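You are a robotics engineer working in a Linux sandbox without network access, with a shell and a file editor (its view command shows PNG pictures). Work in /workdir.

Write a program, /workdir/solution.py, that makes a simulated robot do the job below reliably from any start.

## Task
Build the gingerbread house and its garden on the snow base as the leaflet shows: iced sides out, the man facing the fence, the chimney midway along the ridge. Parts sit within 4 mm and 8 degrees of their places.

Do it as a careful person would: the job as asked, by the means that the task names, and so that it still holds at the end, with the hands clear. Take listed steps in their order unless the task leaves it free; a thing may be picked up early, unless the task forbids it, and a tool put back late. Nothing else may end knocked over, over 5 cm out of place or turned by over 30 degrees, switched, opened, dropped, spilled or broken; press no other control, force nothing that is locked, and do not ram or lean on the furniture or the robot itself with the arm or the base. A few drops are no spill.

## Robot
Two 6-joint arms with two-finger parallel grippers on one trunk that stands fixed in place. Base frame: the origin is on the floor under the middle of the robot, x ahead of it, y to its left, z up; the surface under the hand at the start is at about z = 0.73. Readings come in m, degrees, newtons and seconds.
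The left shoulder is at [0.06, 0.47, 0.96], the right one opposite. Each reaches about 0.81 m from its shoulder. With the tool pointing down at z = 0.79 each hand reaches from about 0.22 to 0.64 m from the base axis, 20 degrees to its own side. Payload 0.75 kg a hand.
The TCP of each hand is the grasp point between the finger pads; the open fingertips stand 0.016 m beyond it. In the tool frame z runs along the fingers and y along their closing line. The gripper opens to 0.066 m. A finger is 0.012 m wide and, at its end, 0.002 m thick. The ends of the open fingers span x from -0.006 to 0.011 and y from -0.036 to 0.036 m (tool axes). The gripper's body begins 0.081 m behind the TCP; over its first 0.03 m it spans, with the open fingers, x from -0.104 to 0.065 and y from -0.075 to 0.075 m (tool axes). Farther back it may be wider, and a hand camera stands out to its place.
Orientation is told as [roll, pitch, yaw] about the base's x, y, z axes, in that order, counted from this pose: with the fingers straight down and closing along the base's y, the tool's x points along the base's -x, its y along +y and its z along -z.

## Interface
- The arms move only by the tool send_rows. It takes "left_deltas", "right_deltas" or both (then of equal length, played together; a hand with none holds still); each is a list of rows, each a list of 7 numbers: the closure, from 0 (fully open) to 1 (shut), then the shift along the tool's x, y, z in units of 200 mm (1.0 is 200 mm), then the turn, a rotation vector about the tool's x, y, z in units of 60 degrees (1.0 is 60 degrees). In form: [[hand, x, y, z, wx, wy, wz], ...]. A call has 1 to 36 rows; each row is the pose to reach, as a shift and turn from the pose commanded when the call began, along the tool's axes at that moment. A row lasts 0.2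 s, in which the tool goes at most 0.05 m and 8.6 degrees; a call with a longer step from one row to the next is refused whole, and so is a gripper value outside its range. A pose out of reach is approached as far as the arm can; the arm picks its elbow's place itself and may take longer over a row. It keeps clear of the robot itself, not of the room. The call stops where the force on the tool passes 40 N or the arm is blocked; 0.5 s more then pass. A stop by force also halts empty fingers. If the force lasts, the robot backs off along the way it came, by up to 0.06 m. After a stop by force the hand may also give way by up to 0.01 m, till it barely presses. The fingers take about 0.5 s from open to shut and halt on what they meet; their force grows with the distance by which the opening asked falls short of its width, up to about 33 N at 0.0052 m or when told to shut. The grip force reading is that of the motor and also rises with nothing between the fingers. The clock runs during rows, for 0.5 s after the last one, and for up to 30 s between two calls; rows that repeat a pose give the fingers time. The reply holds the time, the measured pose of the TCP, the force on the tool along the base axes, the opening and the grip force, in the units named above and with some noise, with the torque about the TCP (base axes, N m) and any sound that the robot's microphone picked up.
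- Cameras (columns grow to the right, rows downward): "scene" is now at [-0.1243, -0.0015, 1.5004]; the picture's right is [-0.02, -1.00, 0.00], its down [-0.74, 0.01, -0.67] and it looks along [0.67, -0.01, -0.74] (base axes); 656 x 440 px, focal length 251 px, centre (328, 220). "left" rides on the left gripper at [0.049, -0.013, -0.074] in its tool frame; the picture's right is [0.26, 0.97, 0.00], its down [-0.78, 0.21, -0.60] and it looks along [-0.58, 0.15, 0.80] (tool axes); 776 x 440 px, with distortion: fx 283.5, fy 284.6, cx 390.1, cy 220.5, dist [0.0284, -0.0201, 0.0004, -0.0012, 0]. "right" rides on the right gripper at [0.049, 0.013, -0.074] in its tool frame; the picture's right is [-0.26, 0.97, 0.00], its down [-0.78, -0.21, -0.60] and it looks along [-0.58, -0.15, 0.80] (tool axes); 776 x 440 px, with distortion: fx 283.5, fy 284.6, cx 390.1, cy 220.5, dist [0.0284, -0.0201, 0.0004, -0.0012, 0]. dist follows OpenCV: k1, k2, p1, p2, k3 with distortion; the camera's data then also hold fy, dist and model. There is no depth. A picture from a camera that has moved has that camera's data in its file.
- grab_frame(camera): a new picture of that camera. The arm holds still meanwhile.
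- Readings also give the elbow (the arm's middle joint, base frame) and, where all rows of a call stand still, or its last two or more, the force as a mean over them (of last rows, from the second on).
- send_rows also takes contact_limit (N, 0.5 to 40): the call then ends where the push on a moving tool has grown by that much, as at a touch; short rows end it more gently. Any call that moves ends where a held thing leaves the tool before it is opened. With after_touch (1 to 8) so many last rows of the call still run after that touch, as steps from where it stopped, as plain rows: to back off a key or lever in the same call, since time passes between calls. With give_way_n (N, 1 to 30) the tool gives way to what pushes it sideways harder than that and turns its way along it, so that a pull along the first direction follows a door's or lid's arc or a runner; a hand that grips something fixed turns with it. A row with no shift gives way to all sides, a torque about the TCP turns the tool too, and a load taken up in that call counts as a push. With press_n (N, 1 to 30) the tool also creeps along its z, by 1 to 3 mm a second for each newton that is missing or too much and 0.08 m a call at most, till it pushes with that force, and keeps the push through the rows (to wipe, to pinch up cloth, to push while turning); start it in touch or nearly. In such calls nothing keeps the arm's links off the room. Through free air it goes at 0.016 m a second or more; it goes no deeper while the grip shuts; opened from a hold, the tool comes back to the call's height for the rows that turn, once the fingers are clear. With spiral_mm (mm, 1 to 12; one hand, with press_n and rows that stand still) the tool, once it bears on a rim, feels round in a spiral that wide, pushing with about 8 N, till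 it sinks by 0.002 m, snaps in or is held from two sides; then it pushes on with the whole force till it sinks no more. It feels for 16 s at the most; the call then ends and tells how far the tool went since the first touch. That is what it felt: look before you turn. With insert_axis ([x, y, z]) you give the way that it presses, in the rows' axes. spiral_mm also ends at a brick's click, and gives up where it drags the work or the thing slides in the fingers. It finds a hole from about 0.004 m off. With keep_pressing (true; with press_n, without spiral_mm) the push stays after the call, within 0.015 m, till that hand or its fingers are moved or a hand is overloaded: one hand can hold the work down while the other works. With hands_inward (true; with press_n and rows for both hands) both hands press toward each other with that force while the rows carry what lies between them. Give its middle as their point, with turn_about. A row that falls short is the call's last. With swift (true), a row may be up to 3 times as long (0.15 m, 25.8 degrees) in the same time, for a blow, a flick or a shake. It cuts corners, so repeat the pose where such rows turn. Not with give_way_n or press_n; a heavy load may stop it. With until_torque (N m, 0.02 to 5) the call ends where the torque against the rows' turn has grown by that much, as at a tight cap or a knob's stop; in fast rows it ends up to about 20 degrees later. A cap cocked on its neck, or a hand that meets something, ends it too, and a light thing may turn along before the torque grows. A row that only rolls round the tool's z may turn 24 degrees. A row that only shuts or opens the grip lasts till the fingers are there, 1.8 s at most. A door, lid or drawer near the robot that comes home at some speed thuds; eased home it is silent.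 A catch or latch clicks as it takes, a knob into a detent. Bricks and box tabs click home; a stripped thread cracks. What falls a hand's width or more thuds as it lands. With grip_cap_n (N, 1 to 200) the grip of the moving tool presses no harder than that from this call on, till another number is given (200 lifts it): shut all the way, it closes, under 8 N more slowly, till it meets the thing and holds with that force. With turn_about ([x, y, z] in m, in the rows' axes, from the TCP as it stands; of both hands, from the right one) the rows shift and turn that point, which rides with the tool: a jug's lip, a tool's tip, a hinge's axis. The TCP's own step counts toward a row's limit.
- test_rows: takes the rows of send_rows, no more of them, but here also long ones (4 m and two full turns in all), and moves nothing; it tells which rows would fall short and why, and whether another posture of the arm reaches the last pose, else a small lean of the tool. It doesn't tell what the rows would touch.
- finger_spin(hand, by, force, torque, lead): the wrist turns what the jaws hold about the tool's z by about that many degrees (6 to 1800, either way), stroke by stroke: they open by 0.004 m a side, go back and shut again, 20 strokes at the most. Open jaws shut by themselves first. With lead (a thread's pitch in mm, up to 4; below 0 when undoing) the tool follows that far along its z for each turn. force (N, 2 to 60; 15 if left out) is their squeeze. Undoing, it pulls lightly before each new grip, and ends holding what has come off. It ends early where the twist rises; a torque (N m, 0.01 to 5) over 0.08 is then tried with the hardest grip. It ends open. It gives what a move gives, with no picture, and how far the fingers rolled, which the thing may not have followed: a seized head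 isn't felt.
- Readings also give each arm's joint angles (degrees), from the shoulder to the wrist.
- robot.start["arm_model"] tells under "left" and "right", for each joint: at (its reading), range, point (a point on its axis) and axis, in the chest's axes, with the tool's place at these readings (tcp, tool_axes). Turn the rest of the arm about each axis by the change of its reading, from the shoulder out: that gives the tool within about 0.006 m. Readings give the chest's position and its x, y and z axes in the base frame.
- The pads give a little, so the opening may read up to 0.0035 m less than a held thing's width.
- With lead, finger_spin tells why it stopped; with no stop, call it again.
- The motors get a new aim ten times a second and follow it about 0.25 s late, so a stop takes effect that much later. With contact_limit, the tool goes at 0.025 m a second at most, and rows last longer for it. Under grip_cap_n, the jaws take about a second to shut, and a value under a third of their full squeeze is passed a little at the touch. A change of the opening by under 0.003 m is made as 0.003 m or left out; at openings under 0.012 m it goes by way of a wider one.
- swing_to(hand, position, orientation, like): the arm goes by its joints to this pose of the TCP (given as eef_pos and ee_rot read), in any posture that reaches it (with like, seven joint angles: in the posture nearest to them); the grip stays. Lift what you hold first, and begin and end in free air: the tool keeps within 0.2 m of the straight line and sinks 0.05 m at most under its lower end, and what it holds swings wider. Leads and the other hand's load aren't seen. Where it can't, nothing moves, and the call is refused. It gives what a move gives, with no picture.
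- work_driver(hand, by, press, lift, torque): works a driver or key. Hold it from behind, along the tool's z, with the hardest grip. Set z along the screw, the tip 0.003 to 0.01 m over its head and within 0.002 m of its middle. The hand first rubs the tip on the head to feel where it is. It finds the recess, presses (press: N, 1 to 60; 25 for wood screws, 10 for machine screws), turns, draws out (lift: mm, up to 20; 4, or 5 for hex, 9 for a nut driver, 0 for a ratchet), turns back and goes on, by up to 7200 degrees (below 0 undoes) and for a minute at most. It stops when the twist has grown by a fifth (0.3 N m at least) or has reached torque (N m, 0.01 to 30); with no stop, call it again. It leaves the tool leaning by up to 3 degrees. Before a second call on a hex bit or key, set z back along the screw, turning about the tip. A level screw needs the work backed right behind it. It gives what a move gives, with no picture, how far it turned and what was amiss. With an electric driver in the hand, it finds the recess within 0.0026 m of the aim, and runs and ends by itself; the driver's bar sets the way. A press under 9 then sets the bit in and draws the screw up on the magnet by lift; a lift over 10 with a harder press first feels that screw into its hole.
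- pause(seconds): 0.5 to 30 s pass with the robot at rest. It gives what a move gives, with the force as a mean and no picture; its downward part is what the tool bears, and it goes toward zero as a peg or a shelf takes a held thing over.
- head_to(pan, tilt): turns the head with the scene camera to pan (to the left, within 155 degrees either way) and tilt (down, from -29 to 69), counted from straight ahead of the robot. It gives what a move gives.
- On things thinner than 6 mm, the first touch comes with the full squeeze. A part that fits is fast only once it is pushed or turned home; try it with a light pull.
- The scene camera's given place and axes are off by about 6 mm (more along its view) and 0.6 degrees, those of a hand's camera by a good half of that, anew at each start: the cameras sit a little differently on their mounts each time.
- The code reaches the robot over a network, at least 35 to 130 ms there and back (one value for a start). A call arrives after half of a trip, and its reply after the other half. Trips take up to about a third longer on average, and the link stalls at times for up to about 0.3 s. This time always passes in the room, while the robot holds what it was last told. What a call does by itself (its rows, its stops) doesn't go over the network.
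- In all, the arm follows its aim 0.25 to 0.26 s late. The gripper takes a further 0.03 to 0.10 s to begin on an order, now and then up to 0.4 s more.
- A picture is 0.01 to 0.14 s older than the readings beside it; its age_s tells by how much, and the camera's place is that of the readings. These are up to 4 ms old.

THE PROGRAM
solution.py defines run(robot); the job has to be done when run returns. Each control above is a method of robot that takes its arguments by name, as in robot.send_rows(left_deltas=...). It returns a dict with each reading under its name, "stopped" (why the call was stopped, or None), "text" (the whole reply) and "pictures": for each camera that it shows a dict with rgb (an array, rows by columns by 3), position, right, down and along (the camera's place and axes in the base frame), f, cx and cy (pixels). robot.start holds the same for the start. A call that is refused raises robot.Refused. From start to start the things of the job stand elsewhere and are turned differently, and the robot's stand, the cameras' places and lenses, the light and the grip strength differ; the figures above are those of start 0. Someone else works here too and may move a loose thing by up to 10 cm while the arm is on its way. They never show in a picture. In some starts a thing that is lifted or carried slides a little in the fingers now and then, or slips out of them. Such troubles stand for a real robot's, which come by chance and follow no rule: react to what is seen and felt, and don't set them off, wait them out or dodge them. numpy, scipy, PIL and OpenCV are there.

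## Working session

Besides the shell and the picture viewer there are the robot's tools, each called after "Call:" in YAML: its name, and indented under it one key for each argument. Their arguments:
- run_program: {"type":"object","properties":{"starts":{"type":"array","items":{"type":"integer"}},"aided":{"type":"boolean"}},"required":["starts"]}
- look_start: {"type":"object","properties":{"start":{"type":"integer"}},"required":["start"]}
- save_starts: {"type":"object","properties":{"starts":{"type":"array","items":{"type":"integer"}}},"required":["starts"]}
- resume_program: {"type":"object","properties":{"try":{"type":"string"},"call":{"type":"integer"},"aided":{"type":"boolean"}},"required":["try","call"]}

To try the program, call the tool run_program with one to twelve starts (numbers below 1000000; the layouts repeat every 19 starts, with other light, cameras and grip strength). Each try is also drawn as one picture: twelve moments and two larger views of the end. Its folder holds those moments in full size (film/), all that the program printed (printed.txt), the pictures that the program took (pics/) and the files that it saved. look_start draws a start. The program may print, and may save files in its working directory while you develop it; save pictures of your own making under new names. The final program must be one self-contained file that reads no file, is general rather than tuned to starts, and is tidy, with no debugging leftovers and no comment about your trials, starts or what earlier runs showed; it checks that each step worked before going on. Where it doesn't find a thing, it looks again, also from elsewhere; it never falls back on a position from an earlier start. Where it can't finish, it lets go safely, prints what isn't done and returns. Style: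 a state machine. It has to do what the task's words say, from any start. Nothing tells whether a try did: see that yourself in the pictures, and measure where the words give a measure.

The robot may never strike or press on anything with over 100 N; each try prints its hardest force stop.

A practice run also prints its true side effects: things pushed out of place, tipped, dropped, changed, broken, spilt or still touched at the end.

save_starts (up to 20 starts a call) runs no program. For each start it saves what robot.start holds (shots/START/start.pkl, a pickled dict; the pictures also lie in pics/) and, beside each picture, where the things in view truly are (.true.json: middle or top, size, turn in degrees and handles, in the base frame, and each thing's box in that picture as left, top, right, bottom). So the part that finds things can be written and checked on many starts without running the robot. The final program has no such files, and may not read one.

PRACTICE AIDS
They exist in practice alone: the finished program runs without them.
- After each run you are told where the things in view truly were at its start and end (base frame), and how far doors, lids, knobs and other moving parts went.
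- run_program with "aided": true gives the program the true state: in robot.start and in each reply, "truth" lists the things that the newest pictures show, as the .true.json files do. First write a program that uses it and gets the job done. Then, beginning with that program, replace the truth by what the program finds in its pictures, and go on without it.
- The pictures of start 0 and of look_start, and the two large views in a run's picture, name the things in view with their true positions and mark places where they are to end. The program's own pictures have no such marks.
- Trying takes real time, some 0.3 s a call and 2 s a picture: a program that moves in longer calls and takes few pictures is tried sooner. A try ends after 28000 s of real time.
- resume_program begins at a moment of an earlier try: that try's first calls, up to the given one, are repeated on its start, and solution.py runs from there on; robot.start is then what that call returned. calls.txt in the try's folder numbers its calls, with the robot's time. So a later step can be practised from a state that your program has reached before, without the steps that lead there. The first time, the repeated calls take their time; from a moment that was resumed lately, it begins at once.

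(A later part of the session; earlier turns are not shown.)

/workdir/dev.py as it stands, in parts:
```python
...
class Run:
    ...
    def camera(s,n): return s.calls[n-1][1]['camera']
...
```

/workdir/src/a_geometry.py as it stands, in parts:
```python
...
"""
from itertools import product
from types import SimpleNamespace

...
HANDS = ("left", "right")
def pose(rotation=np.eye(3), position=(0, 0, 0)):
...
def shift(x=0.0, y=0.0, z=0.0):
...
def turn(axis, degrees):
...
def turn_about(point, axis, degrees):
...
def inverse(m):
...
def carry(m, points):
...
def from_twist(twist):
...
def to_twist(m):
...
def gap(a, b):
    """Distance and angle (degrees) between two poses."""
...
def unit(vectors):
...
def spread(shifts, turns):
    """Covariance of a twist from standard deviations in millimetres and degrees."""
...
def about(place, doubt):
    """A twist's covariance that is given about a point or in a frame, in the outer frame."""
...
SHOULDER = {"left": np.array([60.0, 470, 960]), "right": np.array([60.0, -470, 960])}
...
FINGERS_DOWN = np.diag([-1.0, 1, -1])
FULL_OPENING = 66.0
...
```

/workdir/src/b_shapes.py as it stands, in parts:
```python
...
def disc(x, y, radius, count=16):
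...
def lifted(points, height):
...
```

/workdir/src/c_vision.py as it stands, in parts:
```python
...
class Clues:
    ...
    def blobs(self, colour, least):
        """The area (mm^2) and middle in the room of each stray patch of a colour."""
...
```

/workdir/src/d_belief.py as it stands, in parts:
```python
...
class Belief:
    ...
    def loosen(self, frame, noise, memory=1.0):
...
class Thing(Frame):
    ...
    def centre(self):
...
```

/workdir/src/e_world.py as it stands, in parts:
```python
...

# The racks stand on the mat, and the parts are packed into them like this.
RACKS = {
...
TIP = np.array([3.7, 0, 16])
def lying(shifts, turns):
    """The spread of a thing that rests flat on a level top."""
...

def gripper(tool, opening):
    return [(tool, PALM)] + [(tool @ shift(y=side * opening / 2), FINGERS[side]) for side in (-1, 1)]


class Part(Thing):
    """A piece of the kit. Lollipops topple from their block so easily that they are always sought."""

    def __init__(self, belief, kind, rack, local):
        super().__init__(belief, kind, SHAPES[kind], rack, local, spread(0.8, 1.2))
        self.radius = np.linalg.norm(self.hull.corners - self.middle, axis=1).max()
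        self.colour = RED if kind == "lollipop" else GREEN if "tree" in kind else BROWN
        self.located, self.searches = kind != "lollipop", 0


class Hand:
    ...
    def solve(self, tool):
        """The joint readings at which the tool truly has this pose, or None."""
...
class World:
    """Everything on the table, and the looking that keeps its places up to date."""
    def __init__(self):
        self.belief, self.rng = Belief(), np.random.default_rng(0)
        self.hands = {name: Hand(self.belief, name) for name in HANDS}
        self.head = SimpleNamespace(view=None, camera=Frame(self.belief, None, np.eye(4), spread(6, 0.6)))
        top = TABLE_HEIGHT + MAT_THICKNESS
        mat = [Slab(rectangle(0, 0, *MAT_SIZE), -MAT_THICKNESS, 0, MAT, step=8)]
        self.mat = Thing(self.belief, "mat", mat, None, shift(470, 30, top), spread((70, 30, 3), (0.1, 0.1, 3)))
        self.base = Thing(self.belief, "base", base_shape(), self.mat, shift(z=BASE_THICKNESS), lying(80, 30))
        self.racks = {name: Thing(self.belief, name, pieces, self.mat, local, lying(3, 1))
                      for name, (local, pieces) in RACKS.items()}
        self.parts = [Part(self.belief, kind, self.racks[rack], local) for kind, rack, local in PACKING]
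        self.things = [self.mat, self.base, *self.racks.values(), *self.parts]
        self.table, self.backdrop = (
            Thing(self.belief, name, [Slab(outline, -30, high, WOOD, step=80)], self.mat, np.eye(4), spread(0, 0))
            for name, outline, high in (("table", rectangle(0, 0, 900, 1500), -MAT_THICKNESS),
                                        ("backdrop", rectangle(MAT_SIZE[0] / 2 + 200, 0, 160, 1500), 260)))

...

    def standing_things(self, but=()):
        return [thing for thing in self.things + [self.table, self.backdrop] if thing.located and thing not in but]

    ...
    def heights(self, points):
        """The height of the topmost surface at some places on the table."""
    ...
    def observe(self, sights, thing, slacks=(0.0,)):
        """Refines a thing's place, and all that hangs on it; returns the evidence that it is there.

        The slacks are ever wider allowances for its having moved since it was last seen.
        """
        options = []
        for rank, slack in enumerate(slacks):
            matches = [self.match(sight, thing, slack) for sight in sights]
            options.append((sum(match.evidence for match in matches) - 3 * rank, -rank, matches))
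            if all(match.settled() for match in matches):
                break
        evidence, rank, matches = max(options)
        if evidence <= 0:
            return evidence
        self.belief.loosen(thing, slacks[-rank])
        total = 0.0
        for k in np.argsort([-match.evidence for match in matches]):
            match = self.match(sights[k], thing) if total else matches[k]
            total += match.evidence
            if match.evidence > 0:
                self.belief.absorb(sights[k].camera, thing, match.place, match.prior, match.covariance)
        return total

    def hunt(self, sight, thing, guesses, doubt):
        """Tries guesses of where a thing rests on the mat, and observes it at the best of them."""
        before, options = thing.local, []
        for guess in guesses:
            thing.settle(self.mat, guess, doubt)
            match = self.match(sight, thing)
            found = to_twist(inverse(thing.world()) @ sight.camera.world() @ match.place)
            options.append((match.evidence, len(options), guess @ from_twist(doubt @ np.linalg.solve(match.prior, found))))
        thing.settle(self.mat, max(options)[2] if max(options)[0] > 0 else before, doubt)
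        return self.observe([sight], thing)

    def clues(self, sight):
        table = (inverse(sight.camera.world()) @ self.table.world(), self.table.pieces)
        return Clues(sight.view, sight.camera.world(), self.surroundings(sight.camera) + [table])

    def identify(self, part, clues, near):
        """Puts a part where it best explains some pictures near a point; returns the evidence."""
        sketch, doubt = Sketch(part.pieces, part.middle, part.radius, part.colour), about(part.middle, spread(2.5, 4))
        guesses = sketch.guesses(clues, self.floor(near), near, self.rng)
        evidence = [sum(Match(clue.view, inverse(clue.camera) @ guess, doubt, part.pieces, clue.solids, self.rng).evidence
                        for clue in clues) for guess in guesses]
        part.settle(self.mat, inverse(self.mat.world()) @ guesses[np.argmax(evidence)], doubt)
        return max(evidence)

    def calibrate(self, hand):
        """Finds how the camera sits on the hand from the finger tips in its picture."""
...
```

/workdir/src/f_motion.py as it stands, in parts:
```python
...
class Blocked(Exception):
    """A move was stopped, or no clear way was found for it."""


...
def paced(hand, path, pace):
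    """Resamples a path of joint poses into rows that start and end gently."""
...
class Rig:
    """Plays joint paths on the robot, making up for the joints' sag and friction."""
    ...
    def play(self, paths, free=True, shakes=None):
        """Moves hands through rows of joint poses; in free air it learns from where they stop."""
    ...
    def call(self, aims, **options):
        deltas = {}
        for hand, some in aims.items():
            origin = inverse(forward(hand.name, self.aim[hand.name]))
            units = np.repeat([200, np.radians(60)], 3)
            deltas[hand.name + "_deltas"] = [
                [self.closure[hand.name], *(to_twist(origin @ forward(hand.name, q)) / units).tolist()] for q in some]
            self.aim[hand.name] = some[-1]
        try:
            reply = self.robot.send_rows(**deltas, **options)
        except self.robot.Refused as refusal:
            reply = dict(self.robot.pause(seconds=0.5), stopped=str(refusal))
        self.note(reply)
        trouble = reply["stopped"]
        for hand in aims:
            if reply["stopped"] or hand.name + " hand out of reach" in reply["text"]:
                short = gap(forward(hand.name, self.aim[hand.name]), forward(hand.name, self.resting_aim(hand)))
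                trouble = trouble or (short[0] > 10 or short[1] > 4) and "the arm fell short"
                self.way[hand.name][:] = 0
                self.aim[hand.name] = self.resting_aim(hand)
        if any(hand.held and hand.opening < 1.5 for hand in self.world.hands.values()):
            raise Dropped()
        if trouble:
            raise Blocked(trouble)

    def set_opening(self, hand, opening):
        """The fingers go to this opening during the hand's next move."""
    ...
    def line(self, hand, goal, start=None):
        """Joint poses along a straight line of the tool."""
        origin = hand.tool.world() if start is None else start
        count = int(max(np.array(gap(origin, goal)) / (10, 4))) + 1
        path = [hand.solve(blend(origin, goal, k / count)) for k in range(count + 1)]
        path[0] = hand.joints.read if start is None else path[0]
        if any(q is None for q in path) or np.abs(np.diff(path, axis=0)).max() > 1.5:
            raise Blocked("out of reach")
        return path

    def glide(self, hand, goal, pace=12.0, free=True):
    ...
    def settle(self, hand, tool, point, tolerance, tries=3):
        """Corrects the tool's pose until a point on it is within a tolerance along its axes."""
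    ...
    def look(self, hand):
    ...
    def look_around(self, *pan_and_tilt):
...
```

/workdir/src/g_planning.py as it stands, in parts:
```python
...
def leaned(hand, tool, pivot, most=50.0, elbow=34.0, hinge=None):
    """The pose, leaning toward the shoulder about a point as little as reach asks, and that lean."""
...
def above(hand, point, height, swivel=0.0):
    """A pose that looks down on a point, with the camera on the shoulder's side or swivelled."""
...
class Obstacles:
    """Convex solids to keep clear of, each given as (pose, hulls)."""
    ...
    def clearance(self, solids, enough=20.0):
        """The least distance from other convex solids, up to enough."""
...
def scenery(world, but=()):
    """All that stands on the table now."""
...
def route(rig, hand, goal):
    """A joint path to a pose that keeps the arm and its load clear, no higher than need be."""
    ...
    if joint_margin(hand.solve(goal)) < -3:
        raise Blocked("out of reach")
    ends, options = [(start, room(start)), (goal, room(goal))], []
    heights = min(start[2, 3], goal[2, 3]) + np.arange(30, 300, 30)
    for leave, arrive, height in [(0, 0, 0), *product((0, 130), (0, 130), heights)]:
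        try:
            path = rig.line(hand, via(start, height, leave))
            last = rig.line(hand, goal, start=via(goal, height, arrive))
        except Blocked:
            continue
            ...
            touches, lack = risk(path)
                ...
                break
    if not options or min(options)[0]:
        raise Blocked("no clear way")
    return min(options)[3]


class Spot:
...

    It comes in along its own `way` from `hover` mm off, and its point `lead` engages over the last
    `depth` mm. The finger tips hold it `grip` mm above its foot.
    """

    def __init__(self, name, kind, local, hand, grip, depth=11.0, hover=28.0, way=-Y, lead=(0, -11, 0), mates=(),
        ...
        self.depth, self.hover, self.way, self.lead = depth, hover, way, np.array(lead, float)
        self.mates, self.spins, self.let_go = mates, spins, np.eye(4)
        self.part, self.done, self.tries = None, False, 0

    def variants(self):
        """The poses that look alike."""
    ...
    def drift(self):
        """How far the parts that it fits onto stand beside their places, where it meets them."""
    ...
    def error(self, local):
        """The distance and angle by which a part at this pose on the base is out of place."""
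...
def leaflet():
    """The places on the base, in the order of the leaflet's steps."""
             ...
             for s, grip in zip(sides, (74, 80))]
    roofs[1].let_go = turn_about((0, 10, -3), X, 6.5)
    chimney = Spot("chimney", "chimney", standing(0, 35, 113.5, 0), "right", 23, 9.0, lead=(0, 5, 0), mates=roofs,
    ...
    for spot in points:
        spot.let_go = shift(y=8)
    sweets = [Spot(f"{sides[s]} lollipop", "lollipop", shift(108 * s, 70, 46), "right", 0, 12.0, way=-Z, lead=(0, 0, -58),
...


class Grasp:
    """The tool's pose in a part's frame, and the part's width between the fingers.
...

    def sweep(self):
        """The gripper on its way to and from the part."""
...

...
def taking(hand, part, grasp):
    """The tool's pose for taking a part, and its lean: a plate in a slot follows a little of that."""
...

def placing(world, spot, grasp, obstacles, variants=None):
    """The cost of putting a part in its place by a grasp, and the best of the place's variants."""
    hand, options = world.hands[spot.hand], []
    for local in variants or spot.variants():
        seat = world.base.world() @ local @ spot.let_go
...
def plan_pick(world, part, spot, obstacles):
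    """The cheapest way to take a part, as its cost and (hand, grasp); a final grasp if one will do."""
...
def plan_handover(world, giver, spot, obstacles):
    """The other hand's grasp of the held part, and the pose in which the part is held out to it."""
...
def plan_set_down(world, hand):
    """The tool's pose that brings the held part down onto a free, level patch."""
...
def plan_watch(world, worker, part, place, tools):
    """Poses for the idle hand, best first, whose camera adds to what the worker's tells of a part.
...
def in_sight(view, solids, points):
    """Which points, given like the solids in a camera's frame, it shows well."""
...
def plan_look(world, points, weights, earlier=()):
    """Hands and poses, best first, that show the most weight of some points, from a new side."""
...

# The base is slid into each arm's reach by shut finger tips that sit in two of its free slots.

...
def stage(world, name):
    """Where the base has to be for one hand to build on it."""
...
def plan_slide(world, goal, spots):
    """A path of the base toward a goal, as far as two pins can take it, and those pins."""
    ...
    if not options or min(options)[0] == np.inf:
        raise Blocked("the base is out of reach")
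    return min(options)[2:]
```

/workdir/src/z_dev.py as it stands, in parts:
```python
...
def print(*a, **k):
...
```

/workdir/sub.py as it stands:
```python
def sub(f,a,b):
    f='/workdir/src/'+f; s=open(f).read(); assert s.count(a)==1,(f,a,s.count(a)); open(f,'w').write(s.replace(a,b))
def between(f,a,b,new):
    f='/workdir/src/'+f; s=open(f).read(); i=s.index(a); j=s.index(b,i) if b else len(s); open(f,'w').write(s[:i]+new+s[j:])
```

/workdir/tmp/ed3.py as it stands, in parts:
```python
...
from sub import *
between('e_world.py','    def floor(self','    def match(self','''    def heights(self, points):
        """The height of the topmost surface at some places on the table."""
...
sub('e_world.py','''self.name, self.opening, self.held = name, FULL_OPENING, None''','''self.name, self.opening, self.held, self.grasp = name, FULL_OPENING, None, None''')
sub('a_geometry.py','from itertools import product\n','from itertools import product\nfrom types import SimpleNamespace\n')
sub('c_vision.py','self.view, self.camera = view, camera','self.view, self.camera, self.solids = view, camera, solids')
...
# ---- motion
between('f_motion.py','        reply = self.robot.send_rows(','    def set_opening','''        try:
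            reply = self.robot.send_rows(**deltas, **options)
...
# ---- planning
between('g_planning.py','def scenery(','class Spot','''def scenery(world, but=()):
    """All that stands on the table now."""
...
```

View /workdir/start0/pics/000_scene.png

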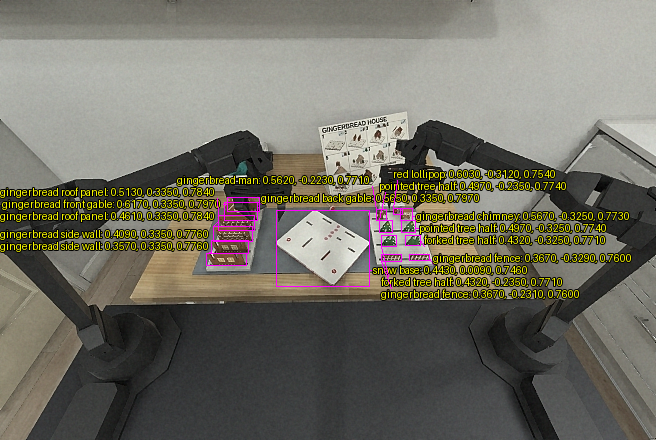

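```bash
cd /workdir && cat > src/h_builder.py <<'EOF'
# ---------------------------------------------------------------- the state machine

PARKED = {name: shift(250, side * 520, 1050) @ pose(FINGERS_DOWN) for name, side in zip(HANDS, (1, -1))}
HEAD_POSES = ((0, 48), (12, 42), (-12, 54))
GRIP_FORCE = {"wall": 20, "front gable": 20, "back gable": 20, "roof": 20, "lollipop": 12}
LIGHT_GRIP_FORCE = 15
TRIES = 7


def shake(count, degrees):
    """A small circling of the wrist over some rows, which dies away at the end."""
    phase = np.arange(count) * 2 * np.pi / 4.5
    size = np.radians(degrees) * np.clip((count - 1 - np.arange(count)) / 2, 0, 1)
    return np.outer(size * np.cos(phase), np.eye(6)[3]) + np.outer(size * np.sin(phase), np.eye(6)[4])


def differ(a, b, distance, angle):
    return (np.array(gap(a, b)) > (distance, angle)).any()


class Builder:
    """Each state is a method that does one step, checks it and returns the next state."""

    def __init__(self, robot):
        self.world, self.spots, self.attempts = World(), leaflet(), Counter()
        self.rig = Rig(robot, self.world)
        self.spot = self.part = self.hand = self.grasp = self.hold = self.variant = self.search = None
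        self.passes = self.jams = 0

    def run(self, state):
        while state:
            try:
                state = state()
            except Blocked as trouble:
                print("blocked:", trouble)
                state = self.back_off
            except Dropped:
                state = self.note_drop
        for spot in self.spots:
            if not spot.done:
                print("not done:", spot.name)

    # ---- helpers

    def may(self, attempt, times):
        """Counts an attempt, and tells whether it is within its allowance."""
        self.attempts[attempt] += 1
        return self.attempts[attempt] <= times

    def travel(self, hand, goal, opening=None):
        """Takes a hand to a pose by a clear way; its fingers narrow at the start or widen at the end."""
        other = self.world.other(hand)
        try:
            path = route(self.rig, hand, goal)
        except Blocked:
            if other.held or goal is PARKED[hand.name]:
                raise
            self.park(other)
            path = route(self.rig, hand, goal)
        widen = opening is not None and opening > hand.opening + 2
        if opening is not None and not widen:
            self.rig.set_opening(hand, opening)
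        if differ(hand.tool.world(), goal, 1, 1):
            self.rig.play({hand: paced(hand.name, path, 22.0 if hand.held else 35.0)})
        if widen:
            self.rig.grip(hand, opening)

    def park(self, *hands):
        for hand in sorted(hands, key=lambda hand: -hand.tool.world()[2, 3]):
            if gap(hand.tool.world(), PARKED[hand.name])[0] > 60:
                self.travel(hand, PARKED[hand.name])

    def withdraw(self, hand, way):
        tool = shift(*way) @ hand.tool.world()
        self.rig.glide(hand, leaned(hand, tool, tool[:3, 3], elbow=26.0)[0], pace=6.0)

    def let_go(self, hand, opening):
        """Opens the fingers and draws them off the part."""
        hand.held = None
        self.rig.grip(hand, opening)
        self.withdraw(hand, -hand.tool.world()[:3, 2] * (hand.grasp.depth(self.part) + 15))

    def study(self, hands, *things):
        """Takes pictures with the hands' cameras; returns the evidence for each of the things."""
        for hand in hands:
            self.rig.look(hand)
            if not hand.held and hand.opening > 60 and hand.calibrations < 3:
                hand.calibrations += self.world.calibrate(hand)
        return [self.world.observe(hands, thing, self.world.slacks(thing)) for thing in things]

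    def study_seat(self):
        """Looks with both hands' cameras; returns the evidence for the base and for the part."""
        landmarks = [spot.part for spot in self.spots if spot.done and spot in (*self.spot.mates, *self.spot.close)]
        evidence = self.study(list(self.world.hands.values()), self.world.base, *landmarks, self.part)
        return evidence[0], evidence[-1]

    def peer(self, points, weights, earlier):
        """Looks at weighted points from a side that earlier cameras didn't; returns the hand that looked."""
        world = self.world
        for hand, tool in plan_look(world, points, weights, [camera[:3, 3] for camera in earlier])[:5]:
            with suppress(NoWay):
                self.travel(hand, tool, FULL_OPENING)
                self.study([hand], world.base, *world.racks.values(), world.mat)
                return hand
        raise NoWay("no view of the place")

    def obstacles(self, part):
        return Obstacles(scenery(self.world, [part] + [spot.part for spot in self.spot.close if spot.done]))

    def grip_tool(self, back=0.0):
        """The tool's pose for gripping the part, or so far back from it."""
        tool = taking(self.hand, self.part, self.grasp)[0] @ shift(z=-back)
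        return leaned(self.hand, tool, tool[:3, 3], elbow=28.0)[0]

    def seat(self, back=0.0):
        """The part's pose so far back from where it is to be let go."""
        place = self.world.base.world() @ shift(*self.spot.drift()) @ self.variant
        return place @ shift(*-self.spot.way * back) @ self.spot.let_go

    def seat_tool(self, back):
        tool = self.seat(back) @ inverse(self.part.local)
        return leaned(self.hand, tool, carry(self.seat(back), self.spot.lead), elbow=24.0)[0]

    def short_of_seat(self):
        """How far the held part's lead is from its seat: along its way in, and across it."""
        miss = carry(inverse(self.seat()) @ self.part.world(), self.spot.lead) - self.spot.lead
        return -miss @ self.spot.way, np.linalg.norm(np.cross(miss, self.spot.way))

    def way_out(self):
        """The direction in which the part comes free."""
        seated = self.spot.error(inverse(self.world.base.world()) @ self.part.world())
        return -self.part.world()[:3, :3] @ self.spot.way if max(seated) < 20 else Z

    def onward(self):
        return self.steer if self.world.holder() else self.choose

    # ---- states: getting ready

    def survey(self):
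        """Finds the mat, the racks and the base in the head's picture, from another angle if need be."""
        world = self.world
        if not self.may("survey", 8):
            return self.finish
        self.park(*world.hands.values())
        head = self.rig.look_around(*HEAD_POSES[(self.attempts["survey"] - 1) % len(HEAD_POSES)])
        world.observe([head], world.mat)
        for thing in (*world.racks.values(), world.base):
            if not thing.located or world.observe([head], thing, world.slacks(thing)[:2]) < -2:
                guesses = [shift(x, y) @ thing.local for x, y in disc(0, 0, 75, 8)]
                guesses += [thing.local @ turn(Z, yaw) for yaw in range(0, 360, 20) if thing is world.base or not yaw]
                thing.located = world.hunt([head], thing, guesses, lying(45, 7)) > 5 or thing is not world.base
        if not world.base.located:
            return self.survey
        return self.steer if world.holder() else self.take_bearings

    def take_bearings(self):
        """Learns each arm's errors by looking at its rack and at the base."""
        world = self.world
        for hand, rack in zip(world.hands.values(), world.racks.values()):
            for thing, height, swivel in ((rack, 200, 0), (world.base, 150, 35), (world.base, 110, -35)):
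                point = thing.world()[:3, 3] - 45 * unit((thing.centre() - SHOULDER[hand.name]) * (1, 1, 0))
                built = thing is world.base and any(spot.done for spot in self.spots)
                self.travel(hand, above(hand, point, height + 90 * built, swivel), FULL_OPENING)
                evidence, = self.study([hand], thing)
            if evidence <= 0:
                world.base.located = False
                return self.survey
            self.park(hand)
        return self.choose

    def choose(self):
        """Takes up the leaflet's next step, with the part and the grasp that suit it best."""
        world = self.world
        spot = self.spot = next((spot for spot in self.spots if not spot.done and spot.tries < TRIES
                                 and all(mate.done for mate in spot.mates)), None)
        if spot is None:
            return self.review if self.may("review", 2) else self.finish
        used = [other.part for other in self.spots if other.done]
        parts = [part for part in world.parts if part.name == spot.kind and part not in used]
        self.part = next((part for part in parts if not part.located and part.searches < 2), None)
        if self.part:
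            return self.begin_search
        parts = [part for part in parts if part.located]
        if parts and differ(world.base.world(), stage(world, spot.hand), 25, 10) and self.may(("slide", spot.hand), 6):
            return self.slide_base
        spot.tries += 1
        self.passes = 0
        for part in sorted(parts, key=lambda part: part is not spot.part):
            cost, found = plan_pick(world, part, spot, self.obstacles(part))
            if found and (self.part is None or cost < least - 50 * (self.part is spot.part)):
                least, self.part, (self.hand, self.grasp) = cost, part, found
        spot.part = self.part
        return self.approach if self.part else self.choose

    def slide_base(self):
        """Turns and shifts the base toward where the hand that builds next can reach all places."""
        world, rig = self.world, self.rig
        path, pins = plan_slide(world, stage(world, self.spot.hand), self.spots)
        self.park(*world.hands.values())
        for pin in pins:
            for height in (45, 16):
                self.travel(pin.hand, shift(z=height) @ pin.tool(world.base.world()), 0.0)
                if self.study([pin.hand], world.base)[0] <= 0:
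                    return self.survey
            over = shift(z=10) @ pin.tool(world.base.world())
            rig.settle(pin.hand, over, TIP, (2, 1, 3))
            rig.glide(pin.hand, shift(z=-13) @ over, pace=4.0, free=False)
        path = [world.base.world() @ inverse(path[0]) @ base for base in path]
        rig.play({pin.hand: [pin.hand.solve(shift(z=-2.5) @ pin.tool(base)) for base in path] for pin in pins}, False)
        world.base.settle(world.mat, inverse(world.mat.world()) @ path[-1], lying(8, 4))
        rig.play({pin.hand: paced(pin.hand.name, rig.line(pin.hand, shift(z=35) @ pin.hand.tool.world()), 8.0)
                  for pin in pins})
        evidence, = self.study([pin.hand for pin in pins], world.base)
        self.park(*world.hands.values())
        return self.choose if evidence > 0 else self.survey

    # ---- states: finding a part

    def begin_search(self):
        """Takes hints from the head's picture of where a missing part may be."""
        world, part = self.world, self.part
        part.searches += 1
        self.park(*world.hands.values())
        head = self.rig.look_around()
        for thing in (world.mat, world.base):
            world.observe([head], thing)
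        self.search = Search(world, part, world.clues(head))
        return self.scan

    def scan(self):
        """Looks over the likeliest part of the table for a patch of the missing part's colour."""
        search = self.search
        if len(search.cameras) >= 5:
            return self.choose
        hand = self.peer(search.points, search.weights, search.cameras)
        return self.examine if search.take_in(self.world.clues(hand)) else self.scan

    def examine(self):
        """Looks at a patch from two more sides, and works out how the part lies there."""
        world, part, spot = self.world, self.part, self.spot
        clues, near = [self.search.clues], self.search.patches[-1]
        points = near + lifted(disc(0, 0, part.radius * 0.4, 8), 4)
        for _ in range(2):
            clues.append(world.clues(self.peer(points, np.ones(len(points)), [clue.camera for clue in clues])))
        part.located = world.identify(part, clues, near) > 8
        if not part.located:
            return self.scan
        spot.part, local = part, inverse(world.base.world()) @ part.world()
        if max(spot.error(local)) > 12:
            return self.choose
        part.settle(world.base, local, spread(2, 3), shift(*part.middle))
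        return self.inspect

    # ---- states: taking a part

    def approach(self):
        """Looks at the part from some way off and from just over it."""
        world, hand, part = self.world, self.hand, self.part
        giver, before = world.holder(), part.local
        for back, least in ((45, -3), (8, 0)):
            self.travel(hand, self.grip_tool(self.grasp.depth(part) + back), self.grasp.opening)
            things = [part] if giver else [part.parent, part]
            evidence = self.study([hand, giver] if giver else [hand], *things)
            if evidence[-1] <= least and not giver:
                if evidence[0] < -5 and self.may(("survey for", part), 1):
                    return self.survey
                part.located, part.searches = False, 0
                return self.choose
            if differ(before @ shift(*part.middle), part.local @ shift(*part.middle), 9, 15):
                return self.onward()
        return self.grip

    def grip(self):
        """Closes on the part, gets it clear and sees how it sits between the fingers."""
        hand, part, grasp, rig = self.hand, self.part, self.grasp, self.rig
        giver, tool, way_out = self.world.holder(), self.grip_tool(), self.way_out()
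        rig.glide(hand, tool @ shift(z=-6), pace=8.0)
        if grasp.sink:
            rig.settle(hand, tool @ shift(z=-6), TIP, (2, 1, 3))
            rig.glide(hand, shift(z=-grasp.sink) @ tool, pace=3.0, free=False)
        else:
            rig.glide(hand, tool, pace=4.0)
            rig.settle(hand, tool, TIP, (1.5, 1.2, 1.5), 2)
        rig.grip(hand, 0.0, grip_cap_n=GRIP_FORCE.get(part.name, LIGHT_GRIP_FORCE))
        hand.grasp = grasp
        if not max(1.5, grasp.width - 7) < hand.opening < grasp.width + 5:
            self.let_go(hand, grasp.opening)
            return self.onward()
        planned = grasp.tool @ shift(*TIP)
        slip = to_twist(inverse(planned) @ inverse(part.world()) @ hand.tool.world() @ shift(*TIP))
        held = planned @ from_twist(slip * ((1, 0, 1, 1, 1, 1) if part.name == "lollipop" else (1, 0, 1, 0, 1, 0)))
        doubt = spread((1.2, 0.3, 1.2), (2, 2, 1) if grasp.final else 5)
        part.settle(hand.tool, shift(*TIP) @ inverse(held), doubt, held)
        hand.held = part
        if giver:
            self.let_go(giver, giver.grasp.opening)
        else:
            self.withdraw(hand, way_out * (40 if part.name == "lollipop" else max(32, self.spot.depth + 8)))
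        self.study([hand, giver] if giver else [hand], part)
        return self.steer

    def steer(self):
        """Decides whether the part can go to its place as it is held."""
        hand = self.hand = self.world.holder()
        self.hold, self.jams = self.part.local, 0
        if not self.may(("steer", self.spot, self.spot.tries), 10):
            return self.set_down
        if hand.name == self.spot.hand and hand.grasp.final:
            hold = Grasp(inverse(self.hold), hand.grasp.width, 0.0)
            self.variant = placing(self.world, self.spot, hold, self.obstacles(self.part))[1]
            if self.variant is not None:
                return self.bring
        return self.hand_over if self.passes < 6 else self.set_down

    def hand_over(self):
        """Holds the part out to the other hand, for a better grasp."""
        giver, taker = self.hand, self.world.other(self.hand)
        self.passes += 1
        found = plan_handover(self.world, giver, self.spot, self.obstacles(self.part))
        if found is None:
            return self.steer
        self.park(taker)
        self.travel(giver, found[1] @ inverse(self.part.local))
        self.hand, self.grasp = taker, found[0]
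        return self.approach

    # ---- states: putting a part in its place

    def bring(self):
        """Makes sure that the base is still there, and carries the part to over its place."""
        if self.world.match(self.rig.look_around(), self.world.base, lying(3, 1)).evidence < -5:
            return self.survey
        self.travel(self.hand, self.seat_tool(self.spot.hover))
        return self.post

    def post(self):
        """Sends the idle hand to where it can watch the part go in, and checks how the part is held."""
        world, hand, part, spot = self.world, self.hand, self.part, self.spot
        tools = [self.seat_tool(back) for back in (spot.depth + 6, 0, spot.hover + 40)]
        tools.append(tools[1] @ shift(z=-hand.grasp.depth(part) - 20))
        for vantage in plan_watch(world, hand, part, self.seat(spot.depth + 6), tools)[:6]:
            with suppress(NoWay):
                self.travel(world.other(hand), vantage, FULL_OPENING)
                break
        base_seen, part_seen = self.study_seat()
        if base_seen <= 0:
            return self.survey
        if part_seen <= 0 or part.strayed:
            part_seen, part.strayed = world.rethink_hold(hand), False
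        return self.align if part_seen > 0 and not self.hold_changed() else self.steer

    def hold_changed(self):
        return differ(inverse(self.hold) @ shift(*TIP), inverse(self.part.local) @ shift(*TIP), 4, 8)

    def align(self):
        """Lines the part up by eye, just short of where it engages."""
        hand, spot, rig = self.hand, self.spot, self.rig
        if spot.hover > spot.depth + 25 and not self.jams:
            rig.glide(hand, self.seat_tool(spot.hover - 5), pace=5.0)
        rig.glide(hand, self.seat_tool(spot.depth + 6), pace=5.0)
        if self.study_seat()[1] <= 0 or self.hold_changed():
            self.withdraw(hand, self.way_out() * 12)
            return self.steer
        for back in (3, 2.5, 2):
            rig.glide(hand, self.seat_tool(spot.depth + back), pace=3.0)
            if self.short_of_seat()[1] < 0.8:
                break
        return self.insert

    def insert(self):
        """Eases the part home in short pushes with a slight shake, and sees whether it is home."""
        hand, spot, rig = self.hand, self.spot, self.rig
        stalls, left = 0, self.short_of_seat()[0]
        while left > 0.7 and stalls < 2:
            entering = left > spot.depth - 4 or stalls
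            path = paced(hand.name, rig.line(hand, self.seat_tool(max(left - 8, -1.5))), 1.0 if entering else 2.5)
            path += path[-1:] * 6 * stalls
            rig.play({hand: path}, False, shake(len(path), (0.3 + 0.15 * (self.jams + stalls)) * bool(entering)))
            before, left = left, self.short_of_seat()[0]
            stalls = stalls + 1 if left > before - 3 else 0
        self.world.belief.loosen(self.world.base, lying(0.7, 0.3))
        self.study_seat()
        self.jams += 1
        left = self.short_of_seat()[0]
        engaged = left < spot.depth - 4
        if left < 2.5 or engaged and self.jams > 4:
            return self.true_up if spot.kind == "lollipop" else self.release
        if self.jams > 4:
            self.withdraw(hand, self.way_out() * 15)
            return self.steer
        return self.insert if engaged and self.jams % 2 else self.align

    def true_up(self):
        """Brings a lollipop's ball right over its hole, so that it stays upright in there."""
        for _ in range(3):
            ball = inverse(self.seat()) @ self.part.world()
            if np.linalg.norm(ball[:2, 3]) < 0.6:
                break
            self.rig.glide(self.hand, shift(*self.seat()[:3, :2] @ -ball[:2, 3]) @ self.hand.tool.world(), 2.0, False)
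            self.study_seat()
        return self.release

    def release(self):
        """Opens the fingers as far as there is room, and draws them off the part."""
        hand, part, width = self.hand, self.part, self.hand.grasp.width
        obstacles = Obstacles(scenery(self.world, [part]))
        opening = next((width + more for more in (14, 11)
                        if obstacles.clearance(gripper(hand.tool.world(), width + more)) > 2), width + 7)
        part.settle(self.world.base, shift(*self.spot.drift()) @ self.variant, spread(1.2, 2.5), shift(*self.spot.lead))
        self.let_go(hand, opening)
        return self.inspect

    def inspect(self):
        """Checks that the part sits as the leaflet shows."""
        part, spot = self.part, self.spot
        part.located, part.searches = self.study_seat()[1] > 0, 0
        distance, angle = spot.error(part.local)
        spot.done = part.located and distance < 3.2 and angle < (3 if spot.kind == "roof" else 6)
        if not spot.done and part.located and spot.kind == "roof" and distance < 12 and self.may((spot, spot.tries), 2):
            return self.press
        return self.choose

    def press(self):
        """Presses a roof panel that stands proud down onto its pegs."""
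        hand, rig = self.world.hands[self.spot.hand], self.rig
        point = carry(self.part.world(), (0, 58, 3))
        tool = above(hand, point, 0.0) @ shift(*-TIP)
        self.travel(hand, shift(z=30) @ tool, 0.0)
        self.study_seat()
        point, before = carry(self.part.world(), (0, 58, 3)), point
        rig.glide(hand, shift(*point - before + 4 * Z) @ tool, pace=6.0)
        goal = carry(self.world.base.world() @ self.spot.local, (0, 58, 3)) - 3 * Z
        path = paced(hand.name, rig.line(hand, shift(*goal - before) @ tool), 2.0)
        rig.play({hand: path + path[-1:] * 6}, False, shake(len(path) + 6, 0.4))
        self.withdraw(hand, 40 * Z)
        self.part.settle(self.world.base, self.spot.local, spread(1.5, 3), shift(*self.spot.lead))
        return self.inspect

    def review(self):
        """Looks the work over from three sides, and takes up again what has been disturbed."""
        world, cameras = self.world, []
        done = [spot for spot in self.spots if spot.done]
        evidence = np.zeros(len(done))
        for _ in range(3 * bool(done)):
            points = np.array([spot.part.centre() + 12 * Z for spot in done])
            hand = self.peer(points, 1 / (1 + evidence.clip(0) / 10), cameras)
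            cameras.append(hand.camera.world())
            evidence += [world.observe([hand], spot.part, world.slacks(spot.part)) for spot in done]
        for spot, seen in zip(done, evidence):
            distance, angle = spot.error(spot.part.local)
            if (seen < -8 or distance > 4 or angle > 8) and not any(spot in other.mates for other in done):
                spot.done, spot.part.located = False, seen > 0
        return self.finish if all(spot.done for spot in done) else self.choose

    # ---- states: mishaps and the end

    def note_drop(self):
        """Gives up a part that has left the fingers as missing, near where it fell."""
        hand = self.world.holder()
        self.world.lose(hand.held)
        hand.held = None
        self.withdraw(hand, 25 * Z)
        return self.choose

    def set_down(self):
        """Lowers the held part onto a free patch and lets go of it."""
        hand = self.world.holder()
        found = plan_set_down(self.world, hand)
        if found is None:
            raise NoWay("no free patch to set the part down on")
        self.travel(hand, shift(z=30) @ found[0])
        self.rig.glide(hand, found[0], pace=4.0, free=False)
        self.world.lose(self.part)
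        self.let_go(hand, hand.grasp.opening)
        return self.choose

    def back_off(self):
        """Draws both hands back from whatever stopped them."""
        if not self.may("mishap", 30):
            return self.finish if self.may("finish", 3) else None
        for hand in self.world.hands.values():
            with suppress(Blocked):
                self.withdraw(hand, 35 * (self.way_out() if hand.held else unit(Z - 2 * hand.tool.world()[:3, 2])))
        return self.onward()

    def finish(self):
        """Lets go of what is still held, and takes the hands clear."""
        if self.world.holder():
            self.set_down()
        self.park(*self.world.hands.values())


def run(robot):
    builder = Builder(robot)
    builder.run(builder.survey)


EOF
cat > tmp/ed4.py <<'EOF'
import sys; sys.path.insert(0,'/workdir')
from sub import *
sub('a_geometry.py','from itertools import product\n','from collections import Counter\nfrom contextlib import suppress\nfrom itertools import product\n')
sub('e_world.py','''def gripper(tool, opening):''','''# Ever wider allowances for a thing's having moved since it was last seen.
RESTING = (lying(0.3, 0.1), lying(6, 3), lying(30, 10))
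STANDING = (spread(0.2, 0.3), spread(3, 5))
SLIDING = (spread((0.25, 0.1, 0.25), (0.25, 0.5, 0.12)), spread((2.5, 0.1, 2.5), (2.5, 5, 1.2)),
           spread((7, 0.1, 7), (3, 15, 1.5)))


def gripper(tool, opening):''')
sub('e_world.py','''"""A piece of the kit. Lollipops topple from their block so easily that they are always sought."""''','''"""A piece of the kit. A lollipop is loose in its block and rolls, so it is always looked for."""''')
sub('e_world.py','''self.located, self.searches = kind != "lollipop", 0''','''self.located, self.strayed, self.searches = kind != "lollipop", False, 0''')
sub('e_world.py','''        self.racks = {name''','''        self.base.located = False
        self.racks = {name''')
sub('e_world.py','''    def standing_things(''','''    def holder(self):
        return next((hand for hand in self.hands.values() if hand.held), None)

    def slacks(self, thing):
        if any(hand.held is thing for hand in self.hands.values()):
            return [about(inverse(thing.local) @ shift(*TIP), slack) for slack in SLIDING]
        return STANDING if thing in self.parts else RESTING[:1] if thing is self.mat else RESTING

    def lose(self, part):
        part.settle(self.mat, inverse(self.mat.world()) @ part.world(), spread(5, 10))
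        part.located, part.searches = False, 0

    def standing_things(''')
sub('e_world.py','''        """Refines a thing's place, and all that hangs on it; returns the evidence that it is there.

        The slacks are ever wider allowances for its having moved since it was last seen.
        """''','''        """Refines a thing's place, and all that hangs on it; returns the evidence that it is there."""''')
between('e_world.py','    def hunt(','    def clues(','''    def hunt(self, sights, thing, guesses, doubt):
        """Tries guesses of a thing's place on its parent, and observes it at the best of them."""
        before, options = thing.local, []
        for guess in guesses:
            thing.settle(thing.parent, guess, doubt)
            matches = [self.match(sight, thing) for sight in sights]
            match, sight = max(zip(matches, sights), key=lambda pair: pair[0].evidence)
            found = to_twist(inverse(thing.world()) @ sight.camera.world() @ match.place)
            options.append((sum(match.evidence for match in matches), -len(options),
                            guess @ from_twist(doubt @ np.linalg.solve(match.prior, found))))
        thing.settle(thing.parent, max(options)[2] if max(options)[0] > 0 else before, doubt)
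        return self.observe(sights, thing)

    def rethink_hold(self, hand):
        """Looks in both hands' pictures for the held part swung round the fingers, or turned over."""
        part = hand.held
        guesses = [turn_about(TIP, Y, angle) @ part.local for angle in (0, -25, 25, -50, 50)]
        guesses += [part.local @ turn_about(part.middle, axis, 180)
                    for axis in ((X, Y, Z) if part.name == "roof" else (Y,) if part.name in ONE_SIDED else ())]
        return self.hunt(list(self.hands.values()), part, guesses, about(part.middle, spread(3, 6)))

''')
sub('e_world.py','''# The racks stand''','''ONE_SIDED = ("wall", "front gable", "man", "fence")

# The racks stand''')
sub('e_world.py','''        return max(evidence)
''','''        part.strayed = True
        return max(evidence)
''')
sub('f_motion.py','''    """A move was stopped, or no clear way was found for it."""
''','''    """A move was stopped."""


class NoWay(Blocked):
    """No way was found for a move, so it wasn't begun."""
''')
sub('f_motion.py','raise Blocked("out of reach")','raise NoWay("out of reach")')
sub('f_motion.py','''        if any(hand.held and hand.opening < 1.5 for hand in self.world.hands.values()):''','''        if self.world.holder() and max(hand.opening for hand in self.world.hands.values() if hand.held) < 1.5:''')
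sub('g_planning.py','raise Blocked("out of reach")','raise NoWay("out of reach")')
sub('g_planning.py','        except Blocked:','        except NoWay:')
sub('g_planning.py','raise Blocked("no clear way")','raise NoWay("no clear way")')
sub('g_planning.py','raise Blocked("the base is out of reach")','raise NoWay("the base is out of reach")')
sub('g_planning.py','''    `depth` mm. The finger tips hold it `grip` mm above its foot.
''','''    `depth` mm. The finger tips hold it `grip` mm above its foot. It fits onto its `mates`, and it
    is let go in the pose `let_go` so that the fingers clear the parts that stand `close`.
''')
sub('g_planning.py','self.mates, self.spins, self.let_go = mates, spins, np.eye(4)','self.mates, self.spins, self.close, self.let_go = mates, spins, (), np.eye(4)')
sub('g_planning.py','roofs[1].let_go = turn_about','roofs[1].close, roofs[1].let_go = roofs[:1], turn_about')
sub('g_planning.py','spot.let_go = shift(y=8)','spot.close, spot.let_go = spot.mates, shift(y=8)')
sub('g_planning.py','''    def sweep(self):''','''    def depth(self, part):
        """How far the fingers reach over the part."""
        points = carry(inverse(self.tool), part.hull.skin)
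        return TIP[2] - points[np.abs(points[:, 0]) < 30, 2].min()

    def sweep(self):''')
sub('g_planning.py','''def placing(world, spot, grasp, obstacles, variants=None):''','''def placing(world, spot, grasp, obstacles):''')
sub('g_planning.py','for local in variants or spot.variants():','for local in spot.variants():')
sub('g_planning.py','''# The base is slid''','''class Search:
    """Points on the table, weighted by how likely a missing part is to lie there unseen."""

    def __init__(self, world, part, overview):
        grid = carry(world.mat.world(), lifted(np.mgrid[-200:241:16, -480:481:16].reshape(2, -1).T, 0))[:, :2]
        self.part, self.points = part, np.c_[grid, world.heights(grid) + 6]
        self.least = 60 if part.name == "lollipop" else part.radius ** 2 / 8
        self.cameras, self.patches, self.clues = [], [], None
        self.weights = self.round(part.centre(), 60)
        for _, point in overview.blobs(part.colour, 2 * self.least):
            self.weights += self.round(point, 25) * 3

    def round(self, point, radius):
        return 1 / (1 + (np.linalg.norm((self.points - point)[:, :2], axis=1) / radius) ** 2) ** 2

    def take_in(self, clues):
        """Ticks off what a picture shows; tells whether it holds a new patch of the part's colour."""
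        self.clues = clues
        self.cameras.append(clues.camera)
        self.weights[in_sight(clues.view, clues.solids, carry(inverse(clues.camera), self.points))] *= 0.05
        patches = [point for _, point in sorted(clues.blobs(self.part.colour, self.least), key=lambda blob: -blob[0])
                   if self.round(point, 20).max() > 0.5 and all(np.linalg.norm(point - old) > 25 for old in self.patches)]
        self.patches += patches[:1]
        return bool(patches)


# The base is slid''')
EOF
python3 tmp/ed4.py
```

```text
(no output)
```

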